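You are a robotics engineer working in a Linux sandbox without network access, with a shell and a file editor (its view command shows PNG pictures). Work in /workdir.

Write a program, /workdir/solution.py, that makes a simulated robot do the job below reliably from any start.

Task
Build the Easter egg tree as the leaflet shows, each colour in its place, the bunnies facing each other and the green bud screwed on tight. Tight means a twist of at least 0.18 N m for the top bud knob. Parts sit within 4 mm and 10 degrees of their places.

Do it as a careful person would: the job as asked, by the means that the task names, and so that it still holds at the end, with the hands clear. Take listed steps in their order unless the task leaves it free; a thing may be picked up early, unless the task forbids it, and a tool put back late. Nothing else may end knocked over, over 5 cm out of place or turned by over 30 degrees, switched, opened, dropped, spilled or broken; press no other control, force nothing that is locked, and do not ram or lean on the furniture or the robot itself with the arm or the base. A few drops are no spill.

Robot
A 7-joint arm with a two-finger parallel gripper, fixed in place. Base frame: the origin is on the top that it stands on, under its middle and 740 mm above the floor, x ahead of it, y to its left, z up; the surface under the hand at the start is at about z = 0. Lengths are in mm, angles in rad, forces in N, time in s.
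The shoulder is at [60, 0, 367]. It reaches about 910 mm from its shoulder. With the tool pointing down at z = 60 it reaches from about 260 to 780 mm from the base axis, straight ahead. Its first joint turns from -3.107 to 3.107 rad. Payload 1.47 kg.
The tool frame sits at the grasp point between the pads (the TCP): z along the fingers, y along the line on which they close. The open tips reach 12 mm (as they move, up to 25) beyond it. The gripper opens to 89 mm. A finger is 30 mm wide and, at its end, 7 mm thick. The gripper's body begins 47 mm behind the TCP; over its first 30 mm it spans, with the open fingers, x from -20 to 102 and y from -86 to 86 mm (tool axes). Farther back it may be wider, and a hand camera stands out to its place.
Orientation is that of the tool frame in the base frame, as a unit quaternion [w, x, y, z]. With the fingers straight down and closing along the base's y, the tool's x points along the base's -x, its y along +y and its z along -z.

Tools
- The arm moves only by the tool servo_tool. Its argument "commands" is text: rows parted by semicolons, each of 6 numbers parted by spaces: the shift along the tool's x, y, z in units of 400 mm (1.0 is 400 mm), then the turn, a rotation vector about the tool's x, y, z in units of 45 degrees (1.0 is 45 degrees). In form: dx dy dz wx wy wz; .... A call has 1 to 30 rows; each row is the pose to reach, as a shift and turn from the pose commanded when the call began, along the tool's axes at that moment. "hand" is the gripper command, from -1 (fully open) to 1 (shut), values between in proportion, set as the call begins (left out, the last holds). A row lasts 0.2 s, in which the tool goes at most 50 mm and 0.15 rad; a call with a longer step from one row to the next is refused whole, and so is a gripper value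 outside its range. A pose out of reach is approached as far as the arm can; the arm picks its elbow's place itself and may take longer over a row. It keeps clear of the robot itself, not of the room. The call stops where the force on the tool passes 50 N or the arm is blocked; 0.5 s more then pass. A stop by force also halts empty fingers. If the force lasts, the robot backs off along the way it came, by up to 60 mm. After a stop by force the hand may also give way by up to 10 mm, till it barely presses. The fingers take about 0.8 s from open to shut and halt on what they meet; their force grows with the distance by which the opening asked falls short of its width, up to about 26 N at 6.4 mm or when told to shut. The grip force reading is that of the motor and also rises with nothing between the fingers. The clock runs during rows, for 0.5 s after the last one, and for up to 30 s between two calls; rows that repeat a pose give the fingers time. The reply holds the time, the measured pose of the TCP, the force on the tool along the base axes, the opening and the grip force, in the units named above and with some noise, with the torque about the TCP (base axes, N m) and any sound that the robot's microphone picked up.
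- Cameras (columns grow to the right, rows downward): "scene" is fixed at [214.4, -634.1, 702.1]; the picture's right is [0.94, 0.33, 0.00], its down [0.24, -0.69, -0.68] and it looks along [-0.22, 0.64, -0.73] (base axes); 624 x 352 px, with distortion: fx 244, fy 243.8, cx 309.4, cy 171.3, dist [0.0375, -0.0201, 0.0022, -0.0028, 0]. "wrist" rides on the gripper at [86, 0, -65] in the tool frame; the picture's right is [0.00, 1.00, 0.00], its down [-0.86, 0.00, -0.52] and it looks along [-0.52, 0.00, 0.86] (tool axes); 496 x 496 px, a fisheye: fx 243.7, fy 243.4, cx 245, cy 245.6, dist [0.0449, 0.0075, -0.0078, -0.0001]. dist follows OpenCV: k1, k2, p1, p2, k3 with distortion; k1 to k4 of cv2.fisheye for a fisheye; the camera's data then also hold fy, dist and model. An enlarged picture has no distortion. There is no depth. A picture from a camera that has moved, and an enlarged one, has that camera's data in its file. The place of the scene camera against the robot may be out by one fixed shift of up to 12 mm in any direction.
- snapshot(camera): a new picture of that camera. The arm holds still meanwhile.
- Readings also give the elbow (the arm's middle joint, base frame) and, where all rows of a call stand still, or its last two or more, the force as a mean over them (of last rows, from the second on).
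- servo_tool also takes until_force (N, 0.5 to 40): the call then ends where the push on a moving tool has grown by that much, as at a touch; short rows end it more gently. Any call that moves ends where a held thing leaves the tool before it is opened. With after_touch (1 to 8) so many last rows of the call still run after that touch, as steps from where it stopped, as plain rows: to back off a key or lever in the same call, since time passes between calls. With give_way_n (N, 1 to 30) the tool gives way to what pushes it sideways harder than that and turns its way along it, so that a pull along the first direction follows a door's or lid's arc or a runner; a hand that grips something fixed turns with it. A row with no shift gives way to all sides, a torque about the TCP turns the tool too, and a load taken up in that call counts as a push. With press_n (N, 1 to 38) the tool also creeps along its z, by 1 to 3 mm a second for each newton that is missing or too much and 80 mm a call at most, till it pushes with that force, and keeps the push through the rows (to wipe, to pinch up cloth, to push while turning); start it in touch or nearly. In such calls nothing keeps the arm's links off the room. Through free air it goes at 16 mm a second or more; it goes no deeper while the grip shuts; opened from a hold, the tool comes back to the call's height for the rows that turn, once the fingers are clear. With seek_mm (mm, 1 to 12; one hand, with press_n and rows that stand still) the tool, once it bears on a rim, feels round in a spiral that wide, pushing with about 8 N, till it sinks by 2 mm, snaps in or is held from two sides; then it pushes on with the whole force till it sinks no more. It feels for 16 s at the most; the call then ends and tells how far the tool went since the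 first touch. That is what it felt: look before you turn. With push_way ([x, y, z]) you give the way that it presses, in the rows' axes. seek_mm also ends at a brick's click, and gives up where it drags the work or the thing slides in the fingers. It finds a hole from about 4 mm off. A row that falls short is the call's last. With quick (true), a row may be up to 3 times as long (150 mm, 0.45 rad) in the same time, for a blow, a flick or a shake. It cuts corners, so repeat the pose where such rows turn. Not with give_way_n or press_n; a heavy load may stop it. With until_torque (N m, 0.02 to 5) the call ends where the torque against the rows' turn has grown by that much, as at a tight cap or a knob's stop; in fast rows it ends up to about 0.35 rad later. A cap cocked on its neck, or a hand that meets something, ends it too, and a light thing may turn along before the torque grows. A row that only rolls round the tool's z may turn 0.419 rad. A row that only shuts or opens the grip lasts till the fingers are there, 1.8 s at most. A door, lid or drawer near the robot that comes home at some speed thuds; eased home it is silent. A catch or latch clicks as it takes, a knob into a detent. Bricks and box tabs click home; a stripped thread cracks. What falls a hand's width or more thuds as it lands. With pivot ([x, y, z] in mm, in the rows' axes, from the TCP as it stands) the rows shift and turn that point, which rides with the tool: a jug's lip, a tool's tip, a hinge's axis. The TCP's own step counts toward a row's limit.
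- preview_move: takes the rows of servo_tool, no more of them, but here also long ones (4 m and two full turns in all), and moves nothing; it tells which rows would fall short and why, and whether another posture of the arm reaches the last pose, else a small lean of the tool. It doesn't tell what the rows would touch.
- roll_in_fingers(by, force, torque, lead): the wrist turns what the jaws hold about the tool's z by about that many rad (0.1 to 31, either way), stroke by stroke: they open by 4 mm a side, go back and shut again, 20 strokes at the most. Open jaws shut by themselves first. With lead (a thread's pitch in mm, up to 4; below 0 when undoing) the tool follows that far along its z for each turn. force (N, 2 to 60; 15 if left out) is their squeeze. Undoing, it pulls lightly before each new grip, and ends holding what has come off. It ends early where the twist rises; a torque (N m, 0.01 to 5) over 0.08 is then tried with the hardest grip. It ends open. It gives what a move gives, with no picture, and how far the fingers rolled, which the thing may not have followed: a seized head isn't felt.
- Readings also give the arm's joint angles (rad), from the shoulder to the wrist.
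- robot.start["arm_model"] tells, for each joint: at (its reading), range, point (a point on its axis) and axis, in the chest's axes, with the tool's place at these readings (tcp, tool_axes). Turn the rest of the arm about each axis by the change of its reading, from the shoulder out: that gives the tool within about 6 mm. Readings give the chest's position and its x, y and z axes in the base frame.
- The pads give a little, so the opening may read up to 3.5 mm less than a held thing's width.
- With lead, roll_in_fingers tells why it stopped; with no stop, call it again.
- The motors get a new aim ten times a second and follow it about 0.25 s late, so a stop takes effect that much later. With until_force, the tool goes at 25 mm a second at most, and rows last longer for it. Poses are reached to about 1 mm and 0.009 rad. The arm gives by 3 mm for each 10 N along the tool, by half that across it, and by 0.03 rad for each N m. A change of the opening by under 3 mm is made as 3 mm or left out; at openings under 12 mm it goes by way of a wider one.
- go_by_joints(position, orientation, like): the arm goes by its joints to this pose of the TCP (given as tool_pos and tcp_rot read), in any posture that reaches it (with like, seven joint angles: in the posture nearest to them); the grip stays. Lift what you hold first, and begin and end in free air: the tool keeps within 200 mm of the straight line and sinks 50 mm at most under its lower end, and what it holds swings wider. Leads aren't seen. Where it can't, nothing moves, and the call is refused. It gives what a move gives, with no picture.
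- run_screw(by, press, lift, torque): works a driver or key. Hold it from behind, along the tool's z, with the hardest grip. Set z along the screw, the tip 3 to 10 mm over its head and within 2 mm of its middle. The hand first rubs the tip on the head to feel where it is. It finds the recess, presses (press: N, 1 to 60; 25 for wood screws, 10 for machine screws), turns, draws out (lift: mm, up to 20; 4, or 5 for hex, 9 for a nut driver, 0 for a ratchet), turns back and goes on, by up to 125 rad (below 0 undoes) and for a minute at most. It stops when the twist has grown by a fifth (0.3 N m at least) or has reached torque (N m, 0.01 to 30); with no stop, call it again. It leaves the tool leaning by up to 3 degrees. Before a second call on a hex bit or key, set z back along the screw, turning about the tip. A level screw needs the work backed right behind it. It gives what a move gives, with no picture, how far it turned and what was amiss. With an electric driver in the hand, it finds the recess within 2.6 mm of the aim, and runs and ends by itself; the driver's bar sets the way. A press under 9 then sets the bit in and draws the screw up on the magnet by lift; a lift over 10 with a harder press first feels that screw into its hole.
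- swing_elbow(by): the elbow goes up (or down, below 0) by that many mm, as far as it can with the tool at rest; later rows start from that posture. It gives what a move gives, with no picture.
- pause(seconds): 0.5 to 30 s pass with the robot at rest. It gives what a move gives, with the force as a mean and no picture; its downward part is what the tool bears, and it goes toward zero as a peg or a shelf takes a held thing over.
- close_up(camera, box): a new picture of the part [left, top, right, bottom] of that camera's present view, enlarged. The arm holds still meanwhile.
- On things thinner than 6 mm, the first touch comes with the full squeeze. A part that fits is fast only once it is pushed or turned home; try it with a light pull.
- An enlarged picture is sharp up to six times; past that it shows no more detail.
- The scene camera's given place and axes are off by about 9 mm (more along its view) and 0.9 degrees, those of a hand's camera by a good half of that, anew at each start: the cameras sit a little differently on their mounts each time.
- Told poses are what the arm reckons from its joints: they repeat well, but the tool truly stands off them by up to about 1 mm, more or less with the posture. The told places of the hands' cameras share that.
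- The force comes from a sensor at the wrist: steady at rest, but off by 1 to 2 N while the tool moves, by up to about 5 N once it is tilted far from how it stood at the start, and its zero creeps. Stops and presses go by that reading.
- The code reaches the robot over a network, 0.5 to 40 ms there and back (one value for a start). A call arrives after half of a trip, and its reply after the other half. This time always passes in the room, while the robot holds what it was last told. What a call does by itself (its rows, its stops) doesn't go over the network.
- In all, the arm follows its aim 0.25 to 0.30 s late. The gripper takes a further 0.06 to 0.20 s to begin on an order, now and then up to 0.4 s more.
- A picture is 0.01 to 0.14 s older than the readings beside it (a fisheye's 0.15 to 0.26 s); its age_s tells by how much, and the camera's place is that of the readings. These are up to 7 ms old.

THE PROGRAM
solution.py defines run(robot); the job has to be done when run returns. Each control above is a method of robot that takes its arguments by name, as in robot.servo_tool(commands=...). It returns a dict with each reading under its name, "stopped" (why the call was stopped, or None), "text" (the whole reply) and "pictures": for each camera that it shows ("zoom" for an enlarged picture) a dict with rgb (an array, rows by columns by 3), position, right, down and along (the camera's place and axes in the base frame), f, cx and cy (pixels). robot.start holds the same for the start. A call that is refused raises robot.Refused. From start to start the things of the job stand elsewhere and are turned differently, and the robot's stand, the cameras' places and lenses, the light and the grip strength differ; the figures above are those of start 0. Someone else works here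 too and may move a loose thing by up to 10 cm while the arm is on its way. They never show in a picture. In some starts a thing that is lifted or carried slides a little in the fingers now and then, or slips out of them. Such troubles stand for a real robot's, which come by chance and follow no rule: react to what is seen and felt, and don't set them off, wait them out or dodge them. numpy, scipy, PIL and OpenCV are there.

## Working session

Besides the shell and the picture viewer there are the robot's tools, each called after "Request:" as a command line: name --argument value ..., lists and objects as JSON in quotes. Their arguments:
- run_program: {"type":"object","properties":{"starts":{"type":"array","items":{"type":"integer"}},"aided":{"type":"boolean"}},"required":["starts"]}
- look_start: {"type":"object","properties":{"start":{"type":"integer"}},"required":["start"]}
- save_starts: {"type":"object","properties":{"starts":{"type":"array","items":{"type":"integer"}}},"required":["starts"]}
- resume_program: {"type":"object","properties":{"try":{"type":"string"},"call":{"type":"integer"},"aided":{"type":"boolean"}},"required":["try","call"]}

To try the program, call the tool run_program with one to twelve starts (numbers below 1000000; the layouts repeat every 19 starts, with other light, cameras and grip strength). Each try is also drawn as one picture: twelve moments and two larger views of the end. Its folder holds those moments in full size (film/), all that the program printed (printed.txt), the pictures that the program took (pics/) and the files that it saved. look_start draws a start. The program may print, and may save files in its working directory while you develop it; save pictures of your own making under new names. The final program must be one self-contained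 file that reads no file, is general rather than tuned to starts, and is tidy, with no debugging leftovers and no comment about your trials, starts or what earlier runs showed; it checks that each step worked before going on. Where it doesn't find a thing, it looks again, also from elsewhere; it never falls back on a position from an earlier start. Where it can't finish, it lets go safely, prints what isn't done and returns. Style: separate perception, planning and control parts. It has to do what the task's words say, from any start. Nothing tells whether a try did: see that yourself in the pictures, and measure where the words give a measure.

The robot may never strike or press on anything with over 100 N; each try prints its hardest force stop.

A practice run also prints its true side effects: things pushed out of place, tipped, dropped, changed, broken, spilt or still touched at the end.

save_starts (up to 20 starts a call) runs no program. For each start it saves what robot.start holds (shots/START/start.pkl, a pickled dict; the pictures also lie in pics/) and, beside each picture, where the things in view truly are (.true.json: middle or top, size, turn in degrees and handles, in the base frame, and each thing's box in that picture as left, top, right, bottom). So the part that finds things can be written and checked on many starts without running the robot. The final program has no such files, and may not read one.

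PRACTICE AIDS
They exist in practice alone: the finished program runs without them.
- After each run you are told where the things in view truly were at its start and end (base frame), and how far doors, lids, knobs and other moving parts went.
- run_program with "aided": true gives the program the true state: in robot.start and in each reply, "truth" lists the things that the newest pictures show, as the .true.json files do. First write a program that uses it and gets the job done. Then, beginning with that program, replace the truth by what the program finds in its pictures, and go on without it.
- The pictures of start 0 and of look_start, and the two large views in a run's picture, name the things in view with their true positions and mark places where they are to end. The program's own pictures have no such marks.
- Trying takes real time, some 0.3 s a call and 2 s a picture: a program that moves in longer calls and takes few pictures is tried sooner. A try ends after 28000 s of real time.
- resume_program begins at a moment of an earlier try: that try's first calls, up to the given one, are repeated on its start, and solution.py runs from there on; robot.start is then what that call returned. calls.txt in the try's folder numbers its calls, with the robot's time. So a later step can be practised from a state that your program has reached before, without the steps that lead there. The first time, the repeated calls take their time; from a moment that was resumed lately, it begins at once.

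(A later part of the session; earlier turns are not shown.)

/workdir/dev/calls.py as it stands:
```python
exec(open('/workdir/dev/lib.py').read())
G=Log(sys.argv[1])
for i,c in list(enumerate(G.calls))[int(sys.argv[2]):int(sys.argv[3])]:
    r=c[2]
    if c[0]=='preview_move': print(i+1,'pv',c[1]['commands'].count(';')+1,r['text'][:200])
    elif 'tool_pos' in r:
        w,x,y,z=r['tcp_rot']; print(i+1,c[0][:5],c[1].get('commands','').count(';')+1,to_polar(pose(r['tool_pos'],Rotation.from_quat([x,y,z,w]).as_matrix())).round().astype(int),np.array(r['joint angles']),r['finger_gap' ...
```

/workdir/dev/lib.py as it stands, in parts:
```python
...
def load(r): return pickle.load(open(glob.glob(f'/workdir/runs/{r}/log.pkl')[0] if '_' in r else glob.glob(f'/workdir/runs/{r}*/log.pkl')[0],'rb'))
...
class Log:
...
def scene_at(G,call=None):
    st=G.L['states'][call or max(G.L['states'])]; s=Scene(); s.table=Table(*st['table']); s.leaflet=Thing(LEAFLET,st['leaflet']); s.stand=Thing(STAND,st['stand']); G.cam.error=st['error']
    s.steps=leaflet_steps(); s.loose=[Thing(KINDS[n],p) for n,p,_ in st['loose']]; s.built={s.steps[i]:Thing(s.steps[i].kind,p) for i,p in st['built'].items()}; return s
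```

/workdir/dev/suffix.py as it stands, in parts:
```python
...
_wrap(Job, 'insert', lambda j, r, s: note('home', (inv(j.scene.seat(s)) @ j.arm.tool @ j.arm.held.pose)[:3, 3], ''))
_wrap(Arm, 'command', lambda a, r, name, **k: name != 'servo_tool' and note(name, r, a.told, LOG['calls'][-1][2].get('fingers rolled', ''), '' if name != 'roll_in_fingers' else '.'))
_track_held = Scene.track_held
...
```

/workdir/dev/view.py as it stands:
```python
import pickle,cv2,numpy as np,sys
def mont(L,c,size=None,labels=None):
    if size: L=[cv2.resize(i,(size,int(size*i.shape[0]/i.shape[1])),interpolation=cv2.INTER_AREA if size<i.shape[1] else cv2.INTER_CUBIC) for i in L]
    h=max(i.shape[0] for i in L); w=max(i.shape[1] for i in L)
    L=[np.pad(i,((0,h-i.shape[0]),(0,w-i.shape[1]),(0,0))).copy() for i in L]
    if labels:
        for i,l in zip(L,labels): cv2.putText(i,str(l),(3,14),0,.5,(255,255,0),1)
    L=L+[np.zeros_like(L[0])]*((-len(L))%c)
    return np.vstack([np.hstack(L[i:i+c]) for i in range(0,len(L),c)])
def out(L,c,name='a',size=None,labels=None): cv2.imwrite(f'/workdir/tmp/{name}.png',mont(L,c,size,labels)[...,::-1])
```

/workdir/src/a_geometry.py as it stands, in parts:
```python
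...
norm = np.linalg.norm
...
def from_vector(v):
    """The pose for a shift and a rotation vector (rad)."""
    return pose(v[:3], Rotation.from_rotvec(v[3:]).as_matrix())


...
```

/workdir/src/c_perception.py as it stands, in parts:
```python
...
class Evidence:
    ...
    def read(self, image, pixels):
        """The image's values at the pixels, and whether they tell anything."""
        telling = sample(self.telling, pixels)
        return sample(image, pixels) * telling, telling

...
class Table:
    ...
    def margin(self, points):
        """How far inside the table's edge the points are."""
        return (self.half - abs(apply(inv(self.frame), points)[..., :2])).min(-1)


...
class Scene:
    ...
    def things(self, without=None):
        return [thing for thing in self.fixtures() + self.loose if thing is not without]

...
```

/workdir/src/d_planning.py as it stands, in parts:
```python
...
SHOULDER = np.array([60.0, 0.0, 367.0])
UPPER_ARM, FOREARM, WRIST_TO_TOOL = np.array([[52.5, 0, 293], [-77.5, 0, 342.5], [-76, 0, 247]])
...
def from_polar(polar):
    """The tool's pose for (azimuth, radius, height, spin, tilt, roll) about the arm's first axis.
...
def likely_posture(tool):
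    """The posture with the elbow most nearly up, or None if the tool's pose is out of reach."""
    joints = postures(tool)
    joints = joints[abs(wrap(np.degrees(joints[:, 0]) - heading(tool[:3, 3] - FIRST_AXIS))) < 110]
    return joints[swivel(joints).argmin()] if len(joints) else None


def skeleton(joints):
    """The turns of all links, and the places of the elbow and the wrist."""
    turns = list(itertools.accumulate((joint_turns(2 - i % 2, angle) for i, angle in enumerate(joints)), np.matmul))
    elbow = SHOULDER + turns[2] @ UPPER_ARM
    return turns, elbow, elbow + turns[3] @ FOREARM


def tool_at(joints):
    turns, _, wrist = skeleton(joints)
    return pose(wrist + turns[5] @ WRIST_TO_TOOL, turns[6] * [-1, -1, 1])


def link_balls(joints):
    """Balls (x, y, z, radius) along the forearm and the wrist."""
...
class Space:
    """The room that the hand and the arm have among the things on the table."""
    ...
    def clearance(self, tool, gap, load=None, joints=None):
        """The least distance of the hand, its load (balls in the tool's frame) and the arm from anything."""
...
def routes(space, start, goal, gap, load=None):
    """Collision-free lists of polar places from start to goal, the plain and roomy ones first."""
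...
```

```bash
cd /workdir; cat src/f_job.py
```

```text
# ======================================================================================
# The job
# ======================================================================================

SURVEY_RINGS = ((350, 400, 90, 31), (420, 330, -90, 31), (380, 330, 0, 10), (350, 380, 120, 50))  # radius, height, spin, tilt
STAND_TOUR = ((0, 31, 45), (80, 58, 30), (90, 5, 15), (0, 0, 15), (-90, 5, 15), (-80, 58, 15))  # spin, tilt and gap
PECKS = [*circle(0.9, n=6), *circle(1.8, n=10)]


def require(condition, complaint):
    if not condition:
        raise Trouble(complaint)


class Job:
    """Looks, takes each part, seats it and checks it, in the order of the leaflet."""

    SETBACKS_IN_A_ROW, SETBACKS_IN_ALL = 8, 30

    def __init__(self, robot):
        self.arm, self.scene, self.steps = Arm(robot), Scene(), leaflet_steps()
        self.setbacks, self.chance = 0, np.random.default_rng(0)
        self.doubtful, self.bud_is_tight = [], False

    def space(self, without=None):
        return Space(self.scene.things(without), self.scene.table)

    def missing(self):
        return [step for step in self.steps if step not in self.scene.built]

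    # ---- Looking round --------------------------------------------------------------------------

    def survey(self, radius, height, spin, tilt):
        """Views of the whole workplace, from a ring high above it."""
        arm, views = self.arm, []
        azimuth, reach, _, *attitude = arm.polar
        if not self.scene.stand:
            arm.try_sweep([np.r_[azimuth, reach, height, attitude], np.r_[azimuth, radius, height, attitude]])
        if not arm.held:
            arm.set_gap(WIDEST_GAP)
        stops = [(-105, -90)] * (spin > 0) + [(azimuth, spin) for azimuth in np.linspace(-116, 100, 10)]
        for azimuth, spin in stops[::-1 if azimuth > 0 else 1]:
            place = np.array([azimuth, radius, height, spin, tilt, 0])
            if arm.try_travel(self.space(), from_polar(place)) if self.scene.stand else arm.try_sweep([place]):
                views += [arm.wide_view(), arm.enlarged_view((160, 215), 90), arm.enlarged_view((330, 215), 90)]
        require(views, "there is no place to look from")
        return views

    def tour(self, points):
        """Goes round the stand; at each stop, gives a wide view and one of these points of the stand's frame."""
        arm, frame = self.arm, self.scene.stand.pose
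        for spin, tilt, gap in STAND_TOUR:
            if arm.try_travel(self.space(), viewpoint(apply(frame, (0, 0, 70)), 340, spin, tilt)):
                arm.set_gap(gap)
                yield [arm.wide_view(), arm.view_of(apply(frame, points))]

    def calibrate(self):
        arm, stand_views, finger_views = self.arm, [], []
        for views in self.tour(STAND.points):
            stand_views += views
            if arm.polar[4] > 20:
                tips = [(x, side * (arm.gap / 2 + 7), 8) for x in (-15, 15) for side in (-1, 1)]
                finger_views.append(arm.view_of(apply(arm.tool, tips)))
        require(len(stand_views) >= 6 and self.scene.calibrate(stand_views, finger_views), "the camera could not be calibrated")
        arm.camera.calibrated = True

    def look_closer(self, centre, radius):
        """Views of a patch of the table from nearby, on several sides."""
        for spin, tilt in ((0, 25), (85, 5), (-85, 5)):
            if self.arm.try_travel(self.space(), viewpoint(centre, 220 + radius, spin, tilt)):
                yield self.arm.view_of(np.c_[circle(radius + 15, n=8), np.zeros(8)] + centre)

    def look_round(self):
        """Finds the stand, what is built on it and the parts that are still needed."""
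        arm, scene, held = self.arm, self.scene, self.arm.held
        views = self.survey(*SURVEY_RINGS[0])
        if self.setbacks > 1 and scene.stand:
            views += self.survey(*SURVEY_RINGS[1 + self.setbacks % 3])
        wood = wood_colour([view.image for view in views if not view.wide])
        if wood is not None and not arm.camera.calibrated:
            arm.camera.wood = wood
        require(scene.find_fixtures(views), "the stand or the leaflet is not to be seen")
        if not arm.camera.calibrated:
            self.calibrate()
        self.doubtful = scene.doubts(views)
        kinds = [step.kind for step in self.missing() + self.doubtful]
        if held:
            kinds.remove(held.kind)
        closer = [view for site in scene.find_loose(views, kinds) for view in self.look_closer(*site)]
        if closer:
            scene.find_loose(views + closer, kinds)
        for step in self.doubtful:
            at_large = [part.kind for part in scene.loose + [held] * bool(held)].count(step.kind)
            if at_large > [other.kind for other in self.missing()].count(step.kind):
                del scene.built[step]

    def close_views(self, kind, frame):
        """Views of a part that is near the hand; of a branch, the middle is enlarged."""
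        if kind in BRANCHES:
            return [self.arm.wide_view(), self.arm.view_of(apply(frame, kind.points.clip(-22, 22)))]
        return [self.arm.view_of(apply(frame, kind.points))]

    # ---- Taking and carrying --------------------------------------------------------------------

    def choose(self, options):
        """The cheapest of the transfers that the arm can really reach, or None; after setbacks, others get a turn."""
        if options:
            self.arm.unwind(self.space())
        for option in sorted(options, key=lambda option: option.cost + self.chance.uniform(0, 2 * self.setbacks))[:25]:
            ends = [to_polar(end @ option.grasp) for end in (option.start, option.goal)]
            if all(self.arm.can_follow([end + [0, 0, 100, 0, 0, 0], end]) for end in ends):
                return option
        return None

    def take(self, transfer):
        """Looks closely at the part, grips it and lifts it."""
        arm, scene, part, hold = self.arm, self.scene, transfer.part, transfer.hold
        name, part.pose = part.kind.name, transfer.start
        arm.set_gap(transfer.opening)
        grasp = part.pose @ transfer.grasp
        arm.travel(self.space(), pose(transfer.way_out * HOVER) @ grasp, then=[grasp])
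        views = [arm.wide_view(), arm.view_of(apply(part.pose, part.kind.points))]
        require(scene.locate(part, views, 6).support() > 0.5, f"the {name} is not where it was")
        require(self.setbacks or not scene.intruded(views[0], part.centre), f"something new lies near the {name}")
        grasp = part.pose @ transfer.grasp
        require(self.space(part).clearance(grasp, arm.gap) > 0.5, f"there is no room round the {name}")
        with arm.way_back():
            arm.settle_at(pose(transfer.way_out * HOVER * 0.8) @ grasp)
            arm.line_to(grasp, 5, until_force=4)
            views += self.close_views(part.kind, part.pose)
            require(scene.locate(part, views, 1).support(views[-1:]) > 0.5, f"the {name} has moved")
            in_hand = inv(arm.tool) @ part.pose
            arm.set_gap(hold.width - 8)
            require(abs(arm.gap - hold.width + 1.5) < 3.5, f"the {name} is not between the fingers")
        scene.loose.remove(part)
        arm.held = Thing(part.kind, shift(0, -apply(in_hand, hold.point)[1], 0) @ in_hand, True)
        arm.grip_gap, arm.release_gap = arm.gap, arm.gap + hold.overhang + 10
        arm.line_to(pose(transfer.way_out * HOVER * 0.6) @ arm.tool, 5)
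        self.check_grip(play=0.25)

    def check_grip(self, views=None, play=0.02):
        """Finds how the part sits in the hand."""
        arm, held = self.arm, self.arm.held
        views = views or self.close_views(held.kind, arm.tool @ held.pose)
        require(self.scene.track_held(held, views, play) > 0.4, f"the {held.kind.name} has shifted in the hand")

    def carry(self, goal, rise):
        """Brings the held part to a place that is rise above goal."""
        tool = goal @ inv(self.arm.held.pose)
        self.arm.travel(self.space(), shift(0, 0, rise) @ tool, then=[tool])

    def let_go(self, rise):
        """Opens the hand a little and lifts it clear."""
        self.arm.set_gap(self.arm.release_gap if self.arm.held else self.arm.gap)
        self.arm.held = None
        self.arm.line_to(shift(0, 0, rise) @ self.arm.tool, 8)

    def put_down(self, goal):
        """Sets the held part down on the table."""
        arm, held = self.arm, self.arm.held
        self.carry(goal, 40)
        with contextlib.suppress(Trouble):
            self.check_grip()
        require(self.setbacks > 2 or not self.scene.intruded(arm.wide_view(), goal[:3, 3]), "the spot is not free")
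        with arm.way_back():
            arm.line_to(shift(0, 0, 20) @ goal @ inv(held.pose), 6, until_force=4)
            require(arm.feel(-UP, [2.0] * 7 + [1.0] * 20, 2.5), "the table was not felt")
        if goal[2, 2] > 0.9:
            goal = shift(*goal[:2, 3]) @ turn("z", heading(goal[:2, 0]))
        self.scene.loose.append(Thing(held.kind, goal))
        self.let_go(50)

    def free_hand(self):
        """Puts down what is in the hand, if anything, on a roomy spot."""
        arm, held = self.arm, self.arm.held
        if held:
            goals = resting_places(self.space(), held, arm.tool[:3, 3], arm.gap, arm.release_gap)
            require(goals, f"there is no room for the {held.kind.name}")
            self.put_down(goals[max(self.setbacks - 1, 0) % len(goals)])

    def set_aside(self, part, goals_at):
        """Moves a part to a roomy spot, where goals_at gives its poses; returns whether it could."""
        space = self.space(part)
        for spot in space.free_spots(part.kind, part.centre):
            goals = goals_at(spot)
            transfer = goals and self.choose(transfers(space, part, goals, 40, TABLE_TILTS))
            if transfer:
                self.take(transfer)
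                self.put_down(transfer.goal)
                return True
        return False

    def stand_aside(self, part, seat=None):
        """Stands a part on a roomy spot; one that stands already is turned to the arm as it is to be at seat."""
        if part.upright:
            return self.set_aside(part, lambda spot: waiting_poses(part.kind, spot, 0, seat))
        return any(self.set_aside(part, functools.partial(waiting_poses, part.kind, lean=lean)) for lean in LEANS)

    def lay_aside(self, part):
        """Moves a lying part to where it is easy to stand up."""
        return not part.upright and self.set_aside(part, functools.partial(lying_poses, self.space(part), part))

    # ---- Seating --------------------------------------------------------------------------------

    def line_up(self, step, symmetry):
        """Looks closely at the held part and its place, and brings the one just over the other."""
        arm, scene, held, views = self.arm, self.scene, self.arm.held, []

        def over(height, aside=0):
            return scene.seat(step) @ shift(0, 0, step.depth + height) @ symmetry @ inv(held.pose) @ shift(0, aside, 0)

        # A branch hides the post from the camera, so the post is looked at from both sides.
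        for station in ((15, 45), (15, -45)) if held.kind in BRANCHES else ((30, 0), (9, 0)):
            if not station[1] or self.space().clearance(over(*station), arm.gap, arm.load) > 5:
                arm.line_to(over(*station), 8)
                mouth = apply(scene.seat(step), [(x, y, step.depth + z) for x, y in circle(18, n=6) for z in (-25, 0)])
                part = apply(arm.tool @ held.pose, held.kind.points.clip(-22, [22, 22, 80]))
                views += [arm.wide_view(), arm.view_of(np.r_[mouth, part])]
                self.check_grip(views[-2:])
                require(scene.track_stand(views, 2) > 0.4, "the stand is not where it was")
                require(not step.support or scene.track_branch(step.support, views) > 0.4, "the branch is not where it was")
                require(min(self.space().clearance(over(height), arm.gap) for height in np.arange(-step.depth, 10, 10)) > 0,
                        f"the {held.kind.name} sits too badly in the hand")
        arm.line_to(over(9), 8)
        arm.settle_at(over(3))

    def insert(self, step):
        """Lowers the held part home by feel; where it meets a rim, it tries again a little to each side."""
        arm, seat = self.arm, self.scene.seat(step)
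        up, aligned, pecks = seat[:3, 2], arm.tool, iter(PECKS)
        # A branch rocks on the post, so an egg is home only once its end is no higher than level.
        home = min(seat[2, 3], (self.scene.stand.pose @ step.seat)[2, 3]) + THREAD_LENGTH * (step.kind is BUD)
        last_rim = seat[2, 3] + step.depth if not step.on_post or step.kind is BUD else POST_TOP

        def level():
            return (arm.tool @ arm.held.pose)[2, 3]

        force = 3
        while force < 12:
            levels = [level()]
            while levels[-1] > home - 3:
                levels.append(levels[-1] - (4 if home + 9 < levels[-1] < last_rim - 6 else 1.2))
            arm.feel(-up, -np.diff(levels), force)
            if force == 7 and level() > home + 3:
                with contextlib.suppress(Trouble):
                    self.check_grip(play=0.5)
            if level() < home + (1.8 if force < 7 else 3):
                return
            if level() < last_rim - 3.5 or force < 5:
                force += 2
            else:
                peck = next(pecks, None)
                require(peck is not None, f"the {step.kind.name} found no way in")
                lifted = pose(up * 2.5) @ arm.tool
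                arm.follow([lifted, pose(up * (lifted[2, 3] - aligned[2, 3]) + [*peck, 0]) @ aligned])
        raise Trouble(f"the {step.kind.name} is stuck on its way home")

    def tighten(self, upright):
        """Screws the bud down from the pose upright of the hand, and measures how tight it is."""
        arm = self.arm
        arm.held, miss = None, to_vector(inv(upright) @ arm.tool)
        if norm(miss[:2]) > 1.2 or abs(miss[2]) > 4 or np.degrees(norm(miss[3:5])) > 2:
            arm.set_gap(arm.gap + 10)
            arm.settle_at(upright)
        for _ in range(4):
            if arm.command("roll_in_fingers", by=20, force=15, torque=TIGHT_TORQUE, lead=THREAD_LEAD):
                break
        twists = []
        while len(twists) < 3 and max(twists, default=0) < 1.4 * TIGHT_TORQUE:
            arm.command("roll_in_fingers", by=1.5, force=60, torque=2 * TIGHT_TORQUE)
            twists.append(arm.twist())
        return max(twists) > 1.1 * TIGHT_TORQUE

    def seat(self, step, transfer):
        """Lines the held part up with its place, lowers it by feel, lets go of it and looks at it."""
        arm, scene = self.arm, self.scene
        symmetry = inv(scene.seat(step)) @ transfer.goal
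        self.carry(transfer.goal, step.depth + 30)
        with arm.way_back():
            self.line_up(step, symmetry)
            with arm.way_back():
                self.insert(step)
        scene.built[step] = Thing(step.kind, scene.seat(step))
        if step.kind is BUD:
            self.bud_is_tight = self.tighten(scene.seat(step) @ shift(0, 0, THREAD_LENGTH) @ symmetry @ transfer.grasp)
        self.let_go(step.depth + 30 if step.on_post else 45)
        views = [arm.wide_view(), arm.view_of(apply(scene.seat(step), step.kind.points))]
        if step.support:
            scene.track_branch(step.support, views)
        require(scene.sits(step, views) is not False, f"the {step.kind.name} does not sit at its place")

    # ---- The whole ------------------------------------------------------------------------------

    def make_way(self, parts, seat):
        """Puts one of the parts where it is easier to take, or else moves one of their neighbours away."""
        neighbours = [(norm(other.centre - part.centre) - other.kind.radius - part.kind.radius, other)
                      for part in parts for other in self.scene.loose if other not in parts]
        neighbours = [other for distance, other in sorted(neighbours, key=lambda pair: pair[0]) if distance < 90]
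        return (any(self.stand_aside(part, seat) or self.lay_aside(part) for part in parts)
                or any(self.stand_aside(other) or self.lay_aside(other) for other in neighbours))

    def build(self, step):
        name, seat = step.kind.name, self.scene.seat(step)
        goals, tilts = same_poses(step.kind, seat), (0,) if step.kind is BUD else SEATING_TILTS
        for _ in range(5):
            parts = [part for part in self.scene.loose if part.kind is step.kind]
            require(parts, f"no {name} is to be seen")
            transfer = self.choose([option for part in parts
                                    for option in transfers(self.space(part), part, goals, step.depth + 30, tilts)])
            if transfer:
                self.take(transfer)
                self.seat(step, transfer)
                return
            require(self.make_way(parts, seat), f"no {name} can be taken")
        raise Trouble(f"there is no way to bring the {name} to its place")

    def inspect(self):
        """Looks at the finished tree from all round."""
        corners = [(x, y, z) for x in (-130, 130) for y in (-70, 110) for z in (0, 200)]
        views = [view for views in self.tour(corners) for view in views]
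        require(views and self.scene.track_stand(views, 3) > 0.4, "the tree is not where it was")
        self.doubtful = self.scene.doubts(views)
        require(not self.doubtful, "not seen at their places: " + ", ".join(step.kind.name for step in self.doubtful))

    def work(self):
        with contextlib.suppress(Trouble):
            self.free_hand()
        self.look_round()
        self.free_hand()
        while self.missing():
            self.build(self.missing()[0])
            self.setbacks = 0
        self.inspect()

    def finish(self):
        """Leaves the hand empty and high above the table, and tells what is not done."""
        with contextlib.suppress(Trouble):
            self.free_hand()
            if self.scene.stand:
                self.arm.unwind(self.space())
        undone = [step.kind.name for step in self.steps if step in self.missing() + self.doubtful]
        undone += ["tightening the bud"] * (not self.bud_is_tight)
        print("Not done: " + ", ".join(undone) if undone else "The tree is built and the bud is tight.")

    def run(self):
        for _ in range(self.SETBACKS_IN_ALL):
            try:
                self.work()
                break
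            except Trouble as trouble:
                print(f"Setback: {trouble}.")
                self.setbacks += 1
                if self.setbacks == self.SETBACKS_IN_A_ROW:
                    break
        self.finish()


def run(robot):
    Job(robot).run()
```

```bash
cd /workdir; python3 dev/calls.py 046 144 152 | cut -c1-260; python3 dev/calls.py 046 343 355 | cut -c1-260; cat dev/lib.py
```

```text
145 servo 3 [ 88 499  42 -28   0   0] [ 1.27  0.65  0.23  2.09 -0.34  0.43  0.73] 26.8 [-0.2, -0.1, 0.3] 
146 servo 10 [ 88 499  80 -28   0   0] [ 1.24  0.55  0.28  2.12 -0.3   0.51  0.69] 26.8 [-0.1, -0.1, -0.3] 
148 pv 4 every row is in reach
149 servo 19 [ 59 494 120   2  66  -2] [ 2.    1.4  -0.91  2.53  0.07 -1.42  1.06] 26.4 [0.0, -0.2, -0.3] stopped in row 15: the arm was blocked (forearm on something outside); the commanded pose is now the measured one
150 pv 2 every row is in reach
151 servo 12 [ 59 400 378   2  31   0] [ 2.47  0.84 -2.14  2.25 -1.98 -1.2   2.01] 26.4 [0.1, -0.2, -0.3] 
152 swing 1 [ 59 401 378   2  31   0] [ 2.72  0.58 -2.19  2.2  -2.23 -0.96  2.21] 26.4 [-0.1, -0.2, -0.1] 
344 pv 5 every row is in reach
345 servo 22 [-48 298 197  54   5   0] [ 0.36 -1.22 -1.28  2.75 -1.16  1.27 -0.12] 88.8 [-0.2, -0.2, 0.1] 
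346 swing 1 [-48 298 197  54   5   0] [-0.34 -0.46 -0.6   2.85 -0.29  0.66 -0.77] 88.8 [-0.3, -0.2, 0.0] 
347 servo 7 [-68 290 161  79   5   0] [-0.46 -0.4  -0.89  2.88 -0.41  0.55 -1.16] 88.8 [-0.1, -0.2, 0.0] 
349 pv 5 every row is in reach
350 servo 22 [-76 290 161 -48   5   0] [-1.09 -0.3  -0.26  2.92 -0.31  0.48  1.1 ] 88.8 [-0.2, -0.2, 0.3] 
351 servo 8 [-78 290 162 -80   5   0] [-1.19 -0.28 -0.16  2.88 -0.26  0.54  1.64] 88.8 [0.0, -0.2, 0.1] 
353 servo 3 [-78 290 162 -80   5   0] [-1.19 -0.28 -0.16  2.88 -0.26  0.54  1.64] 88.8 [-0.1, -0.2, 0.2] 
354 servo 3 [-78 290 162 -80   5   0] [-1.19 -0.28 -0.16  2.88 -0.26  0.54  1.64] 88.8 [0.0, -0.2, 0.1] 
355 servo 3 [-78 290 162 -80   5   0] [-1.19 -0.28 -0.16  2.88 -0.26  0.54  1.64] 88.8 [-0.1, -0.2, 0.1] 
import glob,pickle,sys,time
sys.path.insert(0,'/workdir/dev')
for f in sorted(glob.glob('/workdir/src/[a-f]_*.py')): exec(compile(open(f).read(),f,'exec'))
from view import out
np.set_printoptions(precision=2,suppress=True,linewidth=170)
PAL=np.array([[200,170,120],[255,140,0],[110,50,20],[230,100,60],[255,0,0],[255,255,255],[120,200,100],[0,110,0],[60,120,255],[150,60,220],[255,130,190],[255,255,0],[0,0,0],[170,90,70]],float)
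def classes(v): return (v.shares(v.image)@PAL).astype(np.uint8)
def load(r): return pickle.load(open(glob.glob(f'/workdir/runs/{r}/log.pkl')[0] if '_' in r else glob.glob(f'/workdir/runs/{r}*/log.pkl')[0],'rb'))
def draw(v,things,around=()):
    im=v.picture['rgb'].copy()
    for t in things:
        o=[a for a in around if a is not t]+([] if t.kind.name=='fingers' else [Thing(fingers_kind(v.gap),UPRIGHT,True)])
        for pc,X,u,n in outline_samples(v,t,o,5):
            for p in u: cv2.circle(im,tuple((p*16).astype(int)),10,(0,255,255),-1,cv2.LINE_AA,4)
    return im
def vec(T): v=to_vector(T); v[3:]=np.degrees(v[3:]); return v
KINDS={k.name:k for k in [s.kind for s in leaflet_steps()]+[STAND,LEAFLET,ROBOT_BASE]}
class Log:
    def __init__(s,r):
        s.L=load(r); s.cam=Camera(); s.cache={}; s.fits=s.L['fits']; s.calls=s.L['calls']; s.cam.wood=s.fits[-1]['wood']; s.cam.error=s.fits[-1]['error']
    def gap(s,i):
        for n,k,r,t in s.calls[:s.L['pics'][i]['call']][::-1]:
            if 'finger_gap' in r: return r['finger_gap']
        return 88.9
    def view(s,i):
        if i not in s.cache:
            p=dict(s.L['pics'][i]); p['rgb']=cv2.imdecode(np.frombuffer(p['rgb'],np.uint8),1); s.cache[i]=View(s.cam,p,s.gap(i))
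        return s.cache[i]
    def thing(s,t,gap=None): return Thing(fingers_kind(gap) if t[0]=='fingers' else KINDS[t[0]],t[1].copy(),t[2])
    def show(s,n,last=2):
        f=s.fits[n]; s.cam.error=f['error']; around=[s.thing(t) for t in f['around']]
        return [draw(s.view(i),[s.thing(g['thing'],gap) for g in f['guesses'] if not g['views'] or i in g['views']],around) for i,gap in f['views'][-last:]]
def scene_at(G,call=None):
    st=G.L['states'][call or max(G.L['states'])]; s=Scene(); s.table=Table(*st['table']); s.leaflet=Thing(LEAFLET,st['leaflet']); s.stand=Thing(STAND,st['stand']); G.cam.error=st['error']
    s.steps=leaflet_steps(); s.loose=[Thing(KINDS[n],p) for n,p,_ in st['loose']]; s.built={s.steps[i]:Thing(s.steps[i].kind,p) for i,p in st['built'].items()}; return s
```

View /workdir/runs/046_start9/film.png

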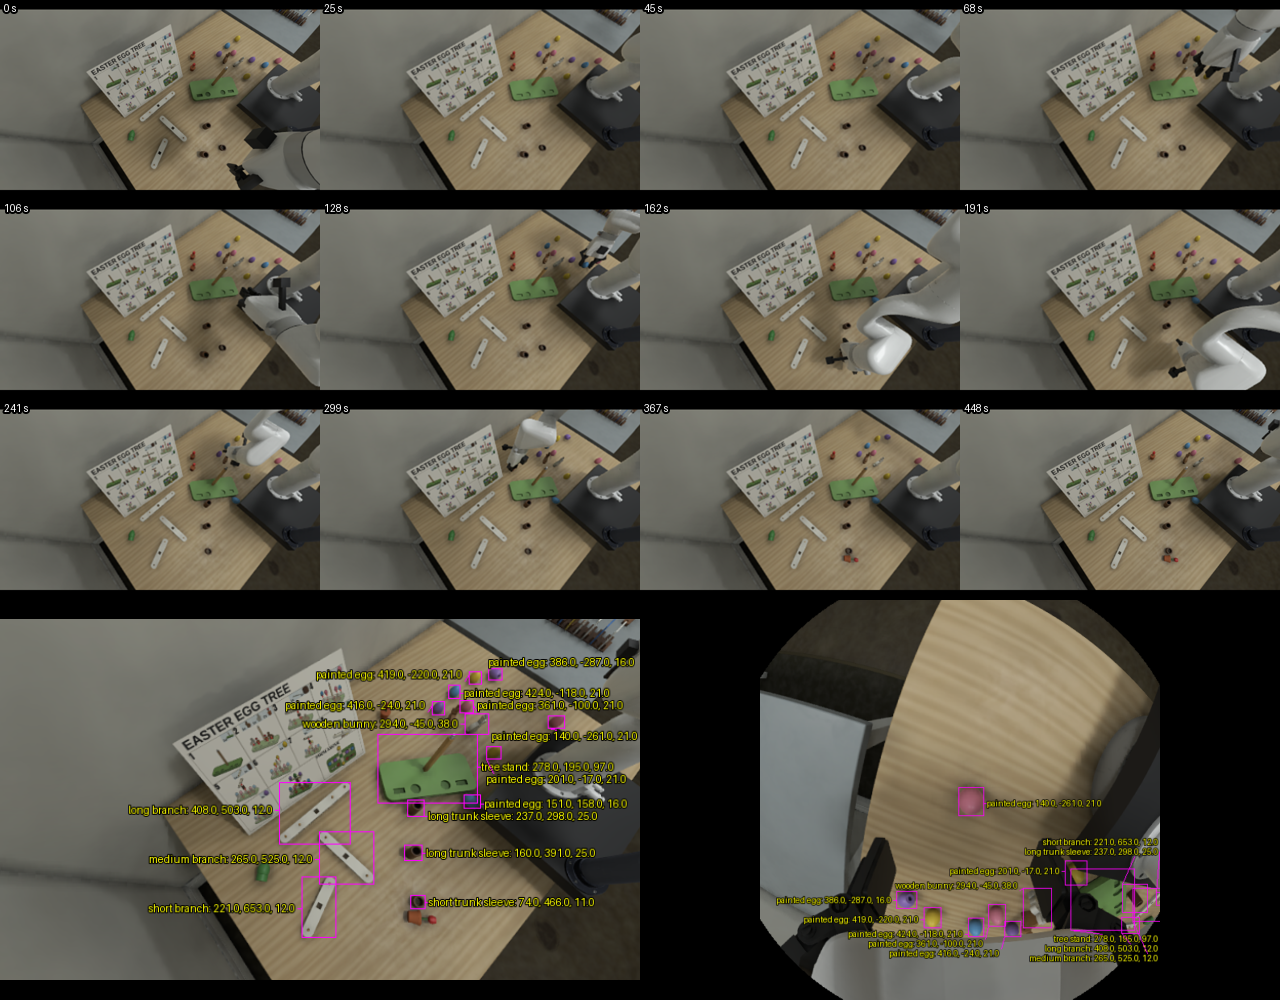

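```bash
cd /workdir; cat > tmp/e1.py <<'E'
exec(open('/workdir/dev/lib.py').read())
G=Log('046'); s=scene_at(G); print(sorted(G.L['states']))
sp=Space(s.things(None),s.table)
print(s.table.__dict__)
start=np.array([-78,290,162,-80,5,0.]); t=from_polar(start); j=likely_posture(t); print(j, sp.clearance(t,88.8,None,j), sp.clearance(t,88.8))
azimuth, radius, _, spin, tilt, _ = start
hubs = [(azimuth, np.clip(radius, 345, 400), 380, spin, np.clip(tilt, -10, 31), 0),
                (azimuth, 400, 340, np.clip(spin, -120, 120), 0, 0), (azimuth, 450, 330, spin, tilt, 0),
                (0.7 * azimuth, 400, 380, spin / 2, tilt / 2, 0)]
for h in hubs:
    t=from_polar(h); j=likely_posture(t); print(h, t[:3,3], j, sp.clearance(t,88.8,None,j), sp.clearance(t,88.8), s.table.margin(t[None,:3,3]))
    print([np.round(r) for r in itertools.islice(routes(sp,start,np.array(h),88.8),1)])
j=np.array([2.,1.4,-0.91,2.53,0.07,-1.42,1.06]); print(skeleton(j)[1:], link_balls(j))
t=from_polar([59,494,120,2,66,-2]); j=likely_posture(t); print(j, skeleton(j)[1:])
E
python3 tmp/e1.py; grep -n "class Table" -A32 src/c_perception.py; grep -n "def find_table" -A45 src/c_perception.py
```

```text
[101, 352, 355]
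{'frame': array([[  0.  ,  -1.  ,   0.  , 285.01],
       [  1.  ,   0.  ,   0.  , 210.02],
       [  0.  ,   0.  ,   1.  ,   0.  ],
       [  0.  ,   0.  ,   0.  ,   1.  ]]), 'half': array([604.  , 397.04])}
[-1.28 -0.28 -0.06  2.88 -0.2   0.53  1.6 ] 42.247119565825756 42.247119565825756
(np.float64(-78.0), np.float64(345.0), 380, np.float64(-80.0), np.float64(5.0), 0) [ 131.73 -337.46  380.  ] [-1.25 -0.46 -0.05  2.33 -0.11  1.26  1.5 ] -12.751181204167665 -12.751181204167665 [56.51]
[]
(np.float64(-78.0), 400, 340, np.float64(-80.0), 0, 0) [ 143.16 -391.26  340.  ] [-1.34 -0.24 -0.02  2.25 -0.    1.13  1.4 ] -68.50363302096622 -68.50363302096622 [2.71]
[]
(np.float64(-78.0), 450, 330, np.float64(-80.0), np.float64(5.0), 0) [ 153.56 -440.17  330.  ] [-1.03 -0.08 -0.28  2.12 -0.12  1.09  1.5 ] -117.74890782464468 -117.74890782464468 [-46.19]
[]
(np.float64(-54.599999999999994), 400, 380, np.float64(-40.0), np.float64(2.5), 0) [ 291.71 -326.05  380.  ] [-1.04 -0.29  0.09  2.19 -0.    1.21  0.7 ] -57.29973845475388 -57.29973845475388 [67.93]
[]
(array([-24.75, 284.78, 385.05]), array([247.44, 183.51, 187.63])) [[-24.75 284.78 385.05  85.  ]
 [ 20.62 267.9  352.15  81.67]
 [ 65.98 251.02 319.24  78.33]
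 [111.35 234.14 286.34  75.  ]
 [156.71 217.26 253.44  71.67]
 [202.07 200.39 220.54  68.33]
 [247.44 183.51 187.63  65.  ]
 [247.44 183.51 187.63  65.  ]
 [222.32 206.89 203.95  60.  ]
 [197.21 230.28 220.27  55.  ]]
[ 1.05  0.93 -0.02  2.52  0.01 -1.46  0.  ] (array([193.31, 229.98, 500.96]), array([182.57, 203.35, 150.97]))
446:class Table:
447-    frame: np.ndarray
448-    half: np.ndarray
449-
450-    def margin(self, points):
451-        """How far inside the table's edge the points are."""
452-        return (self.half - abs(apply(inv(self.frame), points)[..., :2])).min(-1)
453-
454-
455-def find_table(evidence):
456-    """The rectangle round the wood that is about as bright as the wood before the robot; the floor is darker."""
457-    grid, sums, weights = ground_grid((300, 0, 0), 200, 6), 0, 0
458-    for each in evidence:
459-        pixels = each.pixels(grid)
460-        share, telling = each.read(each.share("wood"), pixels)
461-        sums, weights = sums + np.array([share, each.read(each.view.image.mean(2), pixels)[0]]), weights + telling
462-    share, light = sums / weights.clip(1)
463-    before = (share > 0.7) & (norm(grid - [350, 0, 0], axis=2) < 230)
464-    if before.sum() < 200:
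465-        return None
466-    wood = (share > 0.7) & (light > 0.68 * np.median(light[before]))
467-    _, labels = cv2.connectedComponents(cv2.morphologyEx(wood.astype(np.uint8), cv2.MORPH_OPEN, np.ones((5, 5), np.uint8)))
468-    points = grid[np.isin(labels, labels[before]) & (labels > 0)]
469-    angle = cv2.minAreaRect(points[:, :2].astype(np.float32))[2]
470-    bounds = {a: np.percentile(apply(turn("z", -a), points)[:, :2], [0.5, 99.5], axis=0)
471-              for a in angle + np.arange(-4, 4.1, 0.5)}
472-    angle = min(bounds, key=lambda a: np.ptp(bounds[a], axis=0).prod())
473-    return Table(turn("z", angle) @ shift(*bounds[angle].mean(0)), np.ptp(bounds[angle], axis=0) / 2 + 4)
474-
475-
476-def find_large(evidence, kind):
477-    """The stand or the leaflet, roughly: the best match on the largest patches of its colour."""
478-    found = [match for centre, radius in blobs(evidence, kind.colour)[:2] if radius > 50
455:def find_table(evidence):
456-    """The rectangle round the wood that is about as bright as the wood before the robot; the floor is darker."""
457-    grid, sums, weights = ground_grid((300, 0, 0), 200, 6), 0, 0
458-    for each in evidence:
459-        pixels = each.pixels(grid)
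460-        share, telling = each.read(each.share("wood"), pixels)
461-        sums, weights = sums + np.array([share, each.read(each.view.image.mean(2), pixels)[0]]), weights + telling
462-    share, light = sums / weights.clip(1)
463-    before = (share > 0.7) & (norm(grid - [350, 0, 0], axis=2) < 230)
464-    if before.sum() < 200:
465-        return None
466-    wood = (share > 0.7) & (light > 0.68 * np.median(light[before]))
467-    _, labels = cv2.connectedComponents(cv2.morphologyEx(wood.astype(np.uint8), cv2.MORPH_OPEN, np.ones((5, 5), np.uint8)))
468-    points = grid[np.isin(labels, labels[before]) & (labels > 0)]
469-    angle = cv2.minAreaRect(points[:, :2].astype(np.float32))[2]
470-    bounds = {a: np.percentile(apply(turn("z", -a), points)[:, :2], [0.5, 99.5], axis=0)
471-              for a in angle + np.arange(-4, 4.1, 0.5)}
472-    angle = min(bounds, key=lambda a: np.ptp(bounds[a], axis=0).prod())
473-    return Table(turn("z", angle) @ shift(*bounds[angle].mean(0)), np.ptp(bounds[angle], axis=0) / 2 + 4)
474-
475-
476-def find_large(evidence, kind):
477-    """The stand or the leaflet, roughly: the best match on the largest patches of its colour."""
478-    found = [match for centre, radius in blobs(evidence, kind.colour)[:2] if radius > 50
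479-             for match in matches(evidence, kind, (*centre, 0), 100, 5)[:1]]
480-    best = max(found, key=lambda match: match.area, default=None)
481-    if best is None or best.fill < 0.3:
482-        return None
483-    return Thing(kind, matches(evidence, kind, (*best.pose[:2, 3], 0), 20, 3)[0].pose)
484-
485-
486-def find_parts(evidence, kinds, floor, confirm):
487-    """Loose parts of the listed kinds: again and again the match that explains most, if the edges bear it out.
488-
489-    floor gives the height of the ground at a place; confirm fits a thing to the edges and returns its support.
490-    """
491-    found = []
492-    for colour in dict.fromkeys(kind.colour for kind in sorted(kinds, key=lambda kind: -kind.radius)):
493-        wanted, tried = [kind for kind in kinds if kind.colour == colour], {}
494-        while wanted:
495-            options = []
496-            for (centre, radius), kind in itertools.product(blobs(evidence, colour), dict.fromkeys(wanted)):
497-                key = (kind, *np.round([*centre, radius]))
498-                if key not in tried and radius > 0.25 * kind.radius:
499-                    play = min(100, 15 + max(0, radius - 0.8 * kind.radius) + max(0, kind.radius - radius) * 0.6)
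500-                    cell = 2.5 if max(play, kind.radius) > 60 else 1.5
```

```bash
cd /workdir; cat dev/calls.py; cat dev/suffix.py | head -70; ls runs | tr '\n' ' '
```

```text
exec(open('/workdir/dev/lib.py').read())
G=Log(sys.argv[1])
for i,c in list(enumerate(G.calls))[int(sys.argv[2]):int(sys.argv[3])]:
    r=c[2]
    if c[0]=='preview_move': print(i+1,'pv',c[1]['commands'].count(';')+1,r['text'][:200])
    elif 'tool_pos' in r:
        w,x,y,z=r['tcp_rot']; print(i+1,c[0][:5],c[1].get('commands','').count(';')+1,to_polar(pose(r['tool_pos'],Rotation.from_quat([x,y,z,w]).as_matrix())).round().astype(int),np.array(r['joint angles']),r['finger_gap'],r['contact_force'],r['stopped'] or '')


# ---- DEV LOGGING (not in the final file)
import pickle, time, traceback, os, sys
np.set_printoptions(precision=1, suppress=True, linewidth=170)
LOG = dict(calls=[], pics=[], fits=[], notes=[], states={})
def _vec(T): v = to_vector(T); v[3:] = np.degrees(v[3:]); return v
def note(*a):
    LOG['notes'].append('[%d] ' % len(LOG['calls']) + ' '.join(str(x) for x in a))
USUAL = ('stops so far', 'out of reach, approached as far as the arm can: row 1', 'clock', 'tool_pos', 'tcp_rot', 'contact_force', 'ft_torque', 'finger_gap', 'grip_force', 'joint', 'elbow', 'chest', 'mean force', 'stopped', 'fingers rolled', 'strokes')
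class Recorder:
    def __init__(s, robot): s.r = robot; s.start = robot.start; s.Refused = robot.Refused
    def __getattr__(s, name):
        def call(**kw):
            t = time.time(); reply = getattr(s.r, name)(**kw)
            for k, p in reply.get('pictures', {}).items():
                p['index'] = len(LOG['pics']); LOG['pics'].append({**p, 'rgb': cv2.imencode('.png', p['rgb'])[1].tobytes(), 'call': len(LOG['calls']) + 1})
            LOG['calls'].append((name, kw, {k: v for k, v in reply.items() if k != 'pictures'}, time.time() - t))
            if name not in ('snapshot', 'close_up', 'preview_move'):
                odd = [l for l in reply['text'].split('\n') if not l.startswith(USUAL)]
                if odd: note('ODD', odd)
            return reply
        return call
_fit = fit
def _th(t): return (t.kind.name, t.pose.copy(), t.in_hand)
def fit(guesses, views, around=(), reaches=(4, 2, 1, 0.6), mount_spread=None):
    e0 = views[0].camera.error if views else None
    _fit(guesses, views, around, reaches, mount_spread)
    who = sys._getframe(1).f_code.co_name
    LOG['fits'].append(dict(who=who, call=len(LOG['calls']), views=[(v.picture['index'], v.gap) for v in views], around=[_th(t) for t in [*around, *(views[-1].hand[1:] if views else [])] if all(t is not g.thing for g in guesses)],
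        reaches=reaches, e0=e0, error=views[0].camera.error, wood=views[0].camera.wood,
        guesses=[dict(thing=_th(g.thing), first=g.first, frame=g.frame, spread=g.spread, support=g.support(), views=g.views and [v.picture['index'] for v in g.views]) for g in guesses]))
    g = guesses[-1]
    if sys._getframe(2).f_code.co_name not in ('find_loose', 'confirm') and who != 'find_loose':
        d = _vec(inv(g.frame) @ g.thing.pose @ inv(g.first) @ g.frame); wide = who in ('attempt', 'track_branch')
        note(' #%d' % (len(LOG['fits']) - 1), who, g.thing.kind.name, d, 's%.2f' % g.support(), '!' * bool(not wide and who not in ('find_fixtures', 'calibrate') and (g.support() < 0.7 or norm(d[:3]) > (4.5 if who == 'locate' else 2.5))))
_presence = presence
def presence(view, thing, others):
    r = _presence(view, thing, others)
    if r is not None: note(' #p%d presence' % view.picture['index'], thing.kind.name, '%.2f' % r, '')
    return r
def _wrap(cls, name, after=None):
    f = getattr(cls, name)
    def g(self, *a, **k):
        try: r = f(self, *a, **k)
        except Trouble as e:
            if not getattr(e, 'noted', 0): e.noted = 1; note('TROUBLE in', name, e)
            raise
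        if after: after(self, r, *a, **k)
        return r
    setattr(cls, name, g)
def _state(job):
    s = job.scene
    return dict(table=(s.table.frame, s.table.half), leaflet=s.leaflet.pose, stand=s.stand.pose, loose=[_th(t) for t in s.loose], built={job.steps.index(k): t.pose for k, t in s.built.items()},
                error=job.arm.camera.error, wood=job.arm.camera.wood, offset=job.arm.offset, held=job.arm.held and _th(job.arm.held), grip_gap=job.arm.grip_gap, release_gap=job.arm.release_gap, tight=job.bud_is_tight)
def _keep(job, *a, **k): LOG['states'][len(LOG['calls'])] = _state(job)
KINDS = {k.name: k for k in [s.kind for s in leaflet_steps()] + [STAND, LEAFLET, ROBOT_BASE]}
def restore(job, st):
    s = job.scene; s.table = Table(*st['table']); s.leaflet = Thing(LEAFLET, st['leaflet']); s.stand = Thing(STAND, st['stand'])
    s.loose = [Thing(KINDS[n], p) for n, p, _ in st['loose']]; s.built = {job.steps[i]: Thing(job.steps[i].kind, p) for i, p in st['built'].items()}
    job.arm.camera.error, job.arm.camera.wood, job.arm.camera.calibrated = st['error'], st['wood'], True; job.bud_is_tight = st.get('tight', False)
    if st.get('held'): job.arm.held, job.arm.grip_gap = Thing(KINDS[st['held'][0]], st['held'][1], True), st['grip_gap']; job.arm.release_gap = st.get('release_gap', st['grip_gap'] + 10)
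def _chosen(job, t, *a, **k):
    if t: note('plan', t.part.kind.name, '' if t.part.upright else 'LYING', 'c%.1f' % t.cost, 'hold', t.hold.point, np.round(to_polar(t.start @ t.grasp)[:5]).astype(int), np.round(to_polar(t.goal @ t.grasp)[:5]).astype(int), '!' * bool(t.cost > 12))
    else: note('plan none of', len(a[0]))
_wrap(Job, 'choose', _chosen)
_wrap(Job, 'look_round', lambda j, r: (note('LOOKED mount', _vec(j.arm.camera.error), 'found', len(j.scene.loose), 'of', len(j.missing()), [t.kind.name for t in j.scene.loose if not t.upright]), _keep(j)))
_wrap(Job, 'build', lambda j, r, s: (note('BUILT', s.kind.name, ''), _keep(j)))
_wrap(Job, 'take', lambda j, r, t: note('taken gap', j.arm.gap, ''))
_wrap(Job, 'work')
002_start1 003_start3 004_start8 005_start3 006_start8 007_start8 008_start5 009_start0 009_start1 009_start12 009_start17 009_start4 009_start7 010_start17 011_start0 011_start1 011_start12 011_start4 012_start8 013_start7 014_start0 015_start0 016_start0 017_start0 018_start0 019_start0 020_start0 021_start0 022_start0 023_start0 024_start0 025_start0 026_start0 027_start0 028_start0 029_start1 030_start1 031_start1 032_start1 033_start1 034_start1 035_start1 036_start2 037_start3 037_start4 037_start5 037_start7 038_start6 039_start6 040_start6 041_start6 042_start8 043_start8 044_start8 045_start8 046_start9 
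```

```bash
cd /workdir; cat > tmp/e2.py <<'E'
exec(open('/workdir/dev/lib.py').read())
data=[]
for r in ['036','037_start3','037_start4','037_start5','037_start7','038','039','040','041','042','043','044','045','046']:
    try: L=load(r)
    except Exception as e: print(r,e); continue
    last=None
    for i,(n,k,rep,t) in enumerate(L['calls']):
        if n=='servo_tool' and last is not None and not rep['stopped']:
            rows=np.array([[float(x) for x in row.split()] for row in k['commands'].split(';')])*np.repeat([400,np.pi/4],3)
            j0,j1=np.array(last['joint angles']),np.array(rep['joint angles'])
            if abs(j1-j0).max()>0.15: data.append((r,i+1,j0,rows,j1))
        if 'joint angles' in rep: last=rep
pickle.dump(data,open('tmp/moves.pkl','wb')); print(len(data))
E
python3 tmp/e2.py
cat > tmp/e3.py <<'E'
exec(open('/workdir/dev/lib.py').read())
data=pickle.load(open('tmp/moves.pkl','rb'))
def jac(j):
    turns,elbow,wrist=skeleton(j); t=tool_at(j)
    axes=np.array([turns[i][:,2-i%2] for i in range(7)])
    flange=wrist+turns[5]@(WRIST_TO_TOOL*[1,0,0])
    pts=np.array([SHOULDER]*3+[elbow,wrist,wrist,flange])
    return t,np.c_[np.cross(axes,t[:3,3]-pts),axes].T
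def sim(j,rows,W=np.ones(7),sub=3):
    j=j.copy(); t0=tool_at(j); prev=np.zeros(6)
    for row in rows:
        for s in range(1,sub+1):
            aim=t0@from_vector(prev+(row-prev)*s/sub)
            t,J=jac(j); e=np.r_[aim[:3,3]-t[:3,3],Rotation.from_matrix(aim[:3,:3]@t[:3,:3].T).as_rotvec()]
            J[:3]/=300; e[:3]/=300
            j+=W*(J.T@np.linalg.solve((J*W)@J.T+1e-4*np.eye(6),e))
        prev=row
    return j
if __name__=='__main__':
    res=[]
    for r,i,j0,rows,j1 in data[::2]:
        p=sim(j0,rows); lk=likely_posture(tool_at(j1))
        if lk is None: continue
        res.append((norm(skeleton(p)[2]-skeleton(j1)[2]),norm(skeleton(lk)[2]-skeleton(j1)[2]),norm(skeleton(p)[1]-skeleton(j1)[1]),norm(skeleton(lk)[1]-skeleton(j1)[1]),j1[5]))
    res=np.array(res); print(np.percentile(res[:,:4],[50,75,90,97,100],axis=0)); print(res[res[:,4]<0.3].round(1)[:40])
E
python3 tmp/e3.py
```

```text
2144
[[  1.37   8.66   1.74  34.13]
 [  1.95  19.89   2.87  78.77]
 [  2.93  52.83   6.12 146.47]
 [ 21.95 102.91  94.79 281.03]
 [ 76.09 151.94 355.96 571.48]]
[[  0.4   0.6   0.4   1.    0.3]
 [  0.8  13.1   0.7  19.9   0.2]
 [  1.1  14.6   0.9  21.3   0.2]
 [  0.3  10.3   1.2  17.3   0.3]
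 [  0.7   8.    0.2  16.    0.3]
 [  0.4  14.1   0.9  25.9   0.3]
 [  1.   24.1   1.2  37.6   0.2]
 [  1.8  41.4   2.5  55.    0.2]
 [  1.6  48.7   0.6  32.6   0.1]
 [  2.3  41.1   0.8  19.1   0. ]
 [  1.5  46.9   1.1  76.6   0.2]
 [  0.8  25.9   0.1  16.7   0. ]
 [  1.   19.    2.1  28.5   0.2]
 [  1.  144.6   2.3  78.9   0.3]
 [  2.2   1.1   0.6   3.2   0.2]
 [  2.4  26.7   3.7  53.1   0.3]
 [  1.2 150.5   3.  166.4  -1.5]
 [  5.5  22.3   3.    4.8  -0.1]
 [  2.8  79.1   1.7  44.9  -0. ]
 [  0.8  26.4   1.8  23.1  -0.4]
 [  2.  151.9   1.9 151.1  -1.4]
 [  5.9  40.    4.2  17.3  -0.1]
 [  3.4 137.1   5.3 138.5   0.2]
 [  2.7   7.2   3.1   3.   -0.1]
 [  1.1  40.4   1.4  29.8   0. ]
 [  2.8  83.8   2.  286.7  -0.2]
 [  1.    3.9   1.2 210.6  -0.5]
 [  1.4  37.1   1.5   8.3  -0.1]
 [ 64.7 118.5 118.5 308.8   0.2]
 [ 35.4 104.2  12.2 285.2  -0.1]
 [  0.8 151.8   0.4 155.4  -0.9]
 [  1.    8.4   1.8   4.1  -0.1]
 [  5.2 146.4  17.5 501.4  -1.6]
 [  0.5  29.5   0.2  95.4  -1.6]
 [  0.6   9.6   1.8  14.6   0.2]
 [  3.  148.6   8.3 140.2  -0.9]
 [  8.   92.8 129.5  46.   -0. ]
 [  2.4 103.2   1.5  51.7  -0. ]
 [  2.5 100.9   1.3  25.   -0.1]
 [  1.  111.1   1.4  34.4  -0.1]]
```

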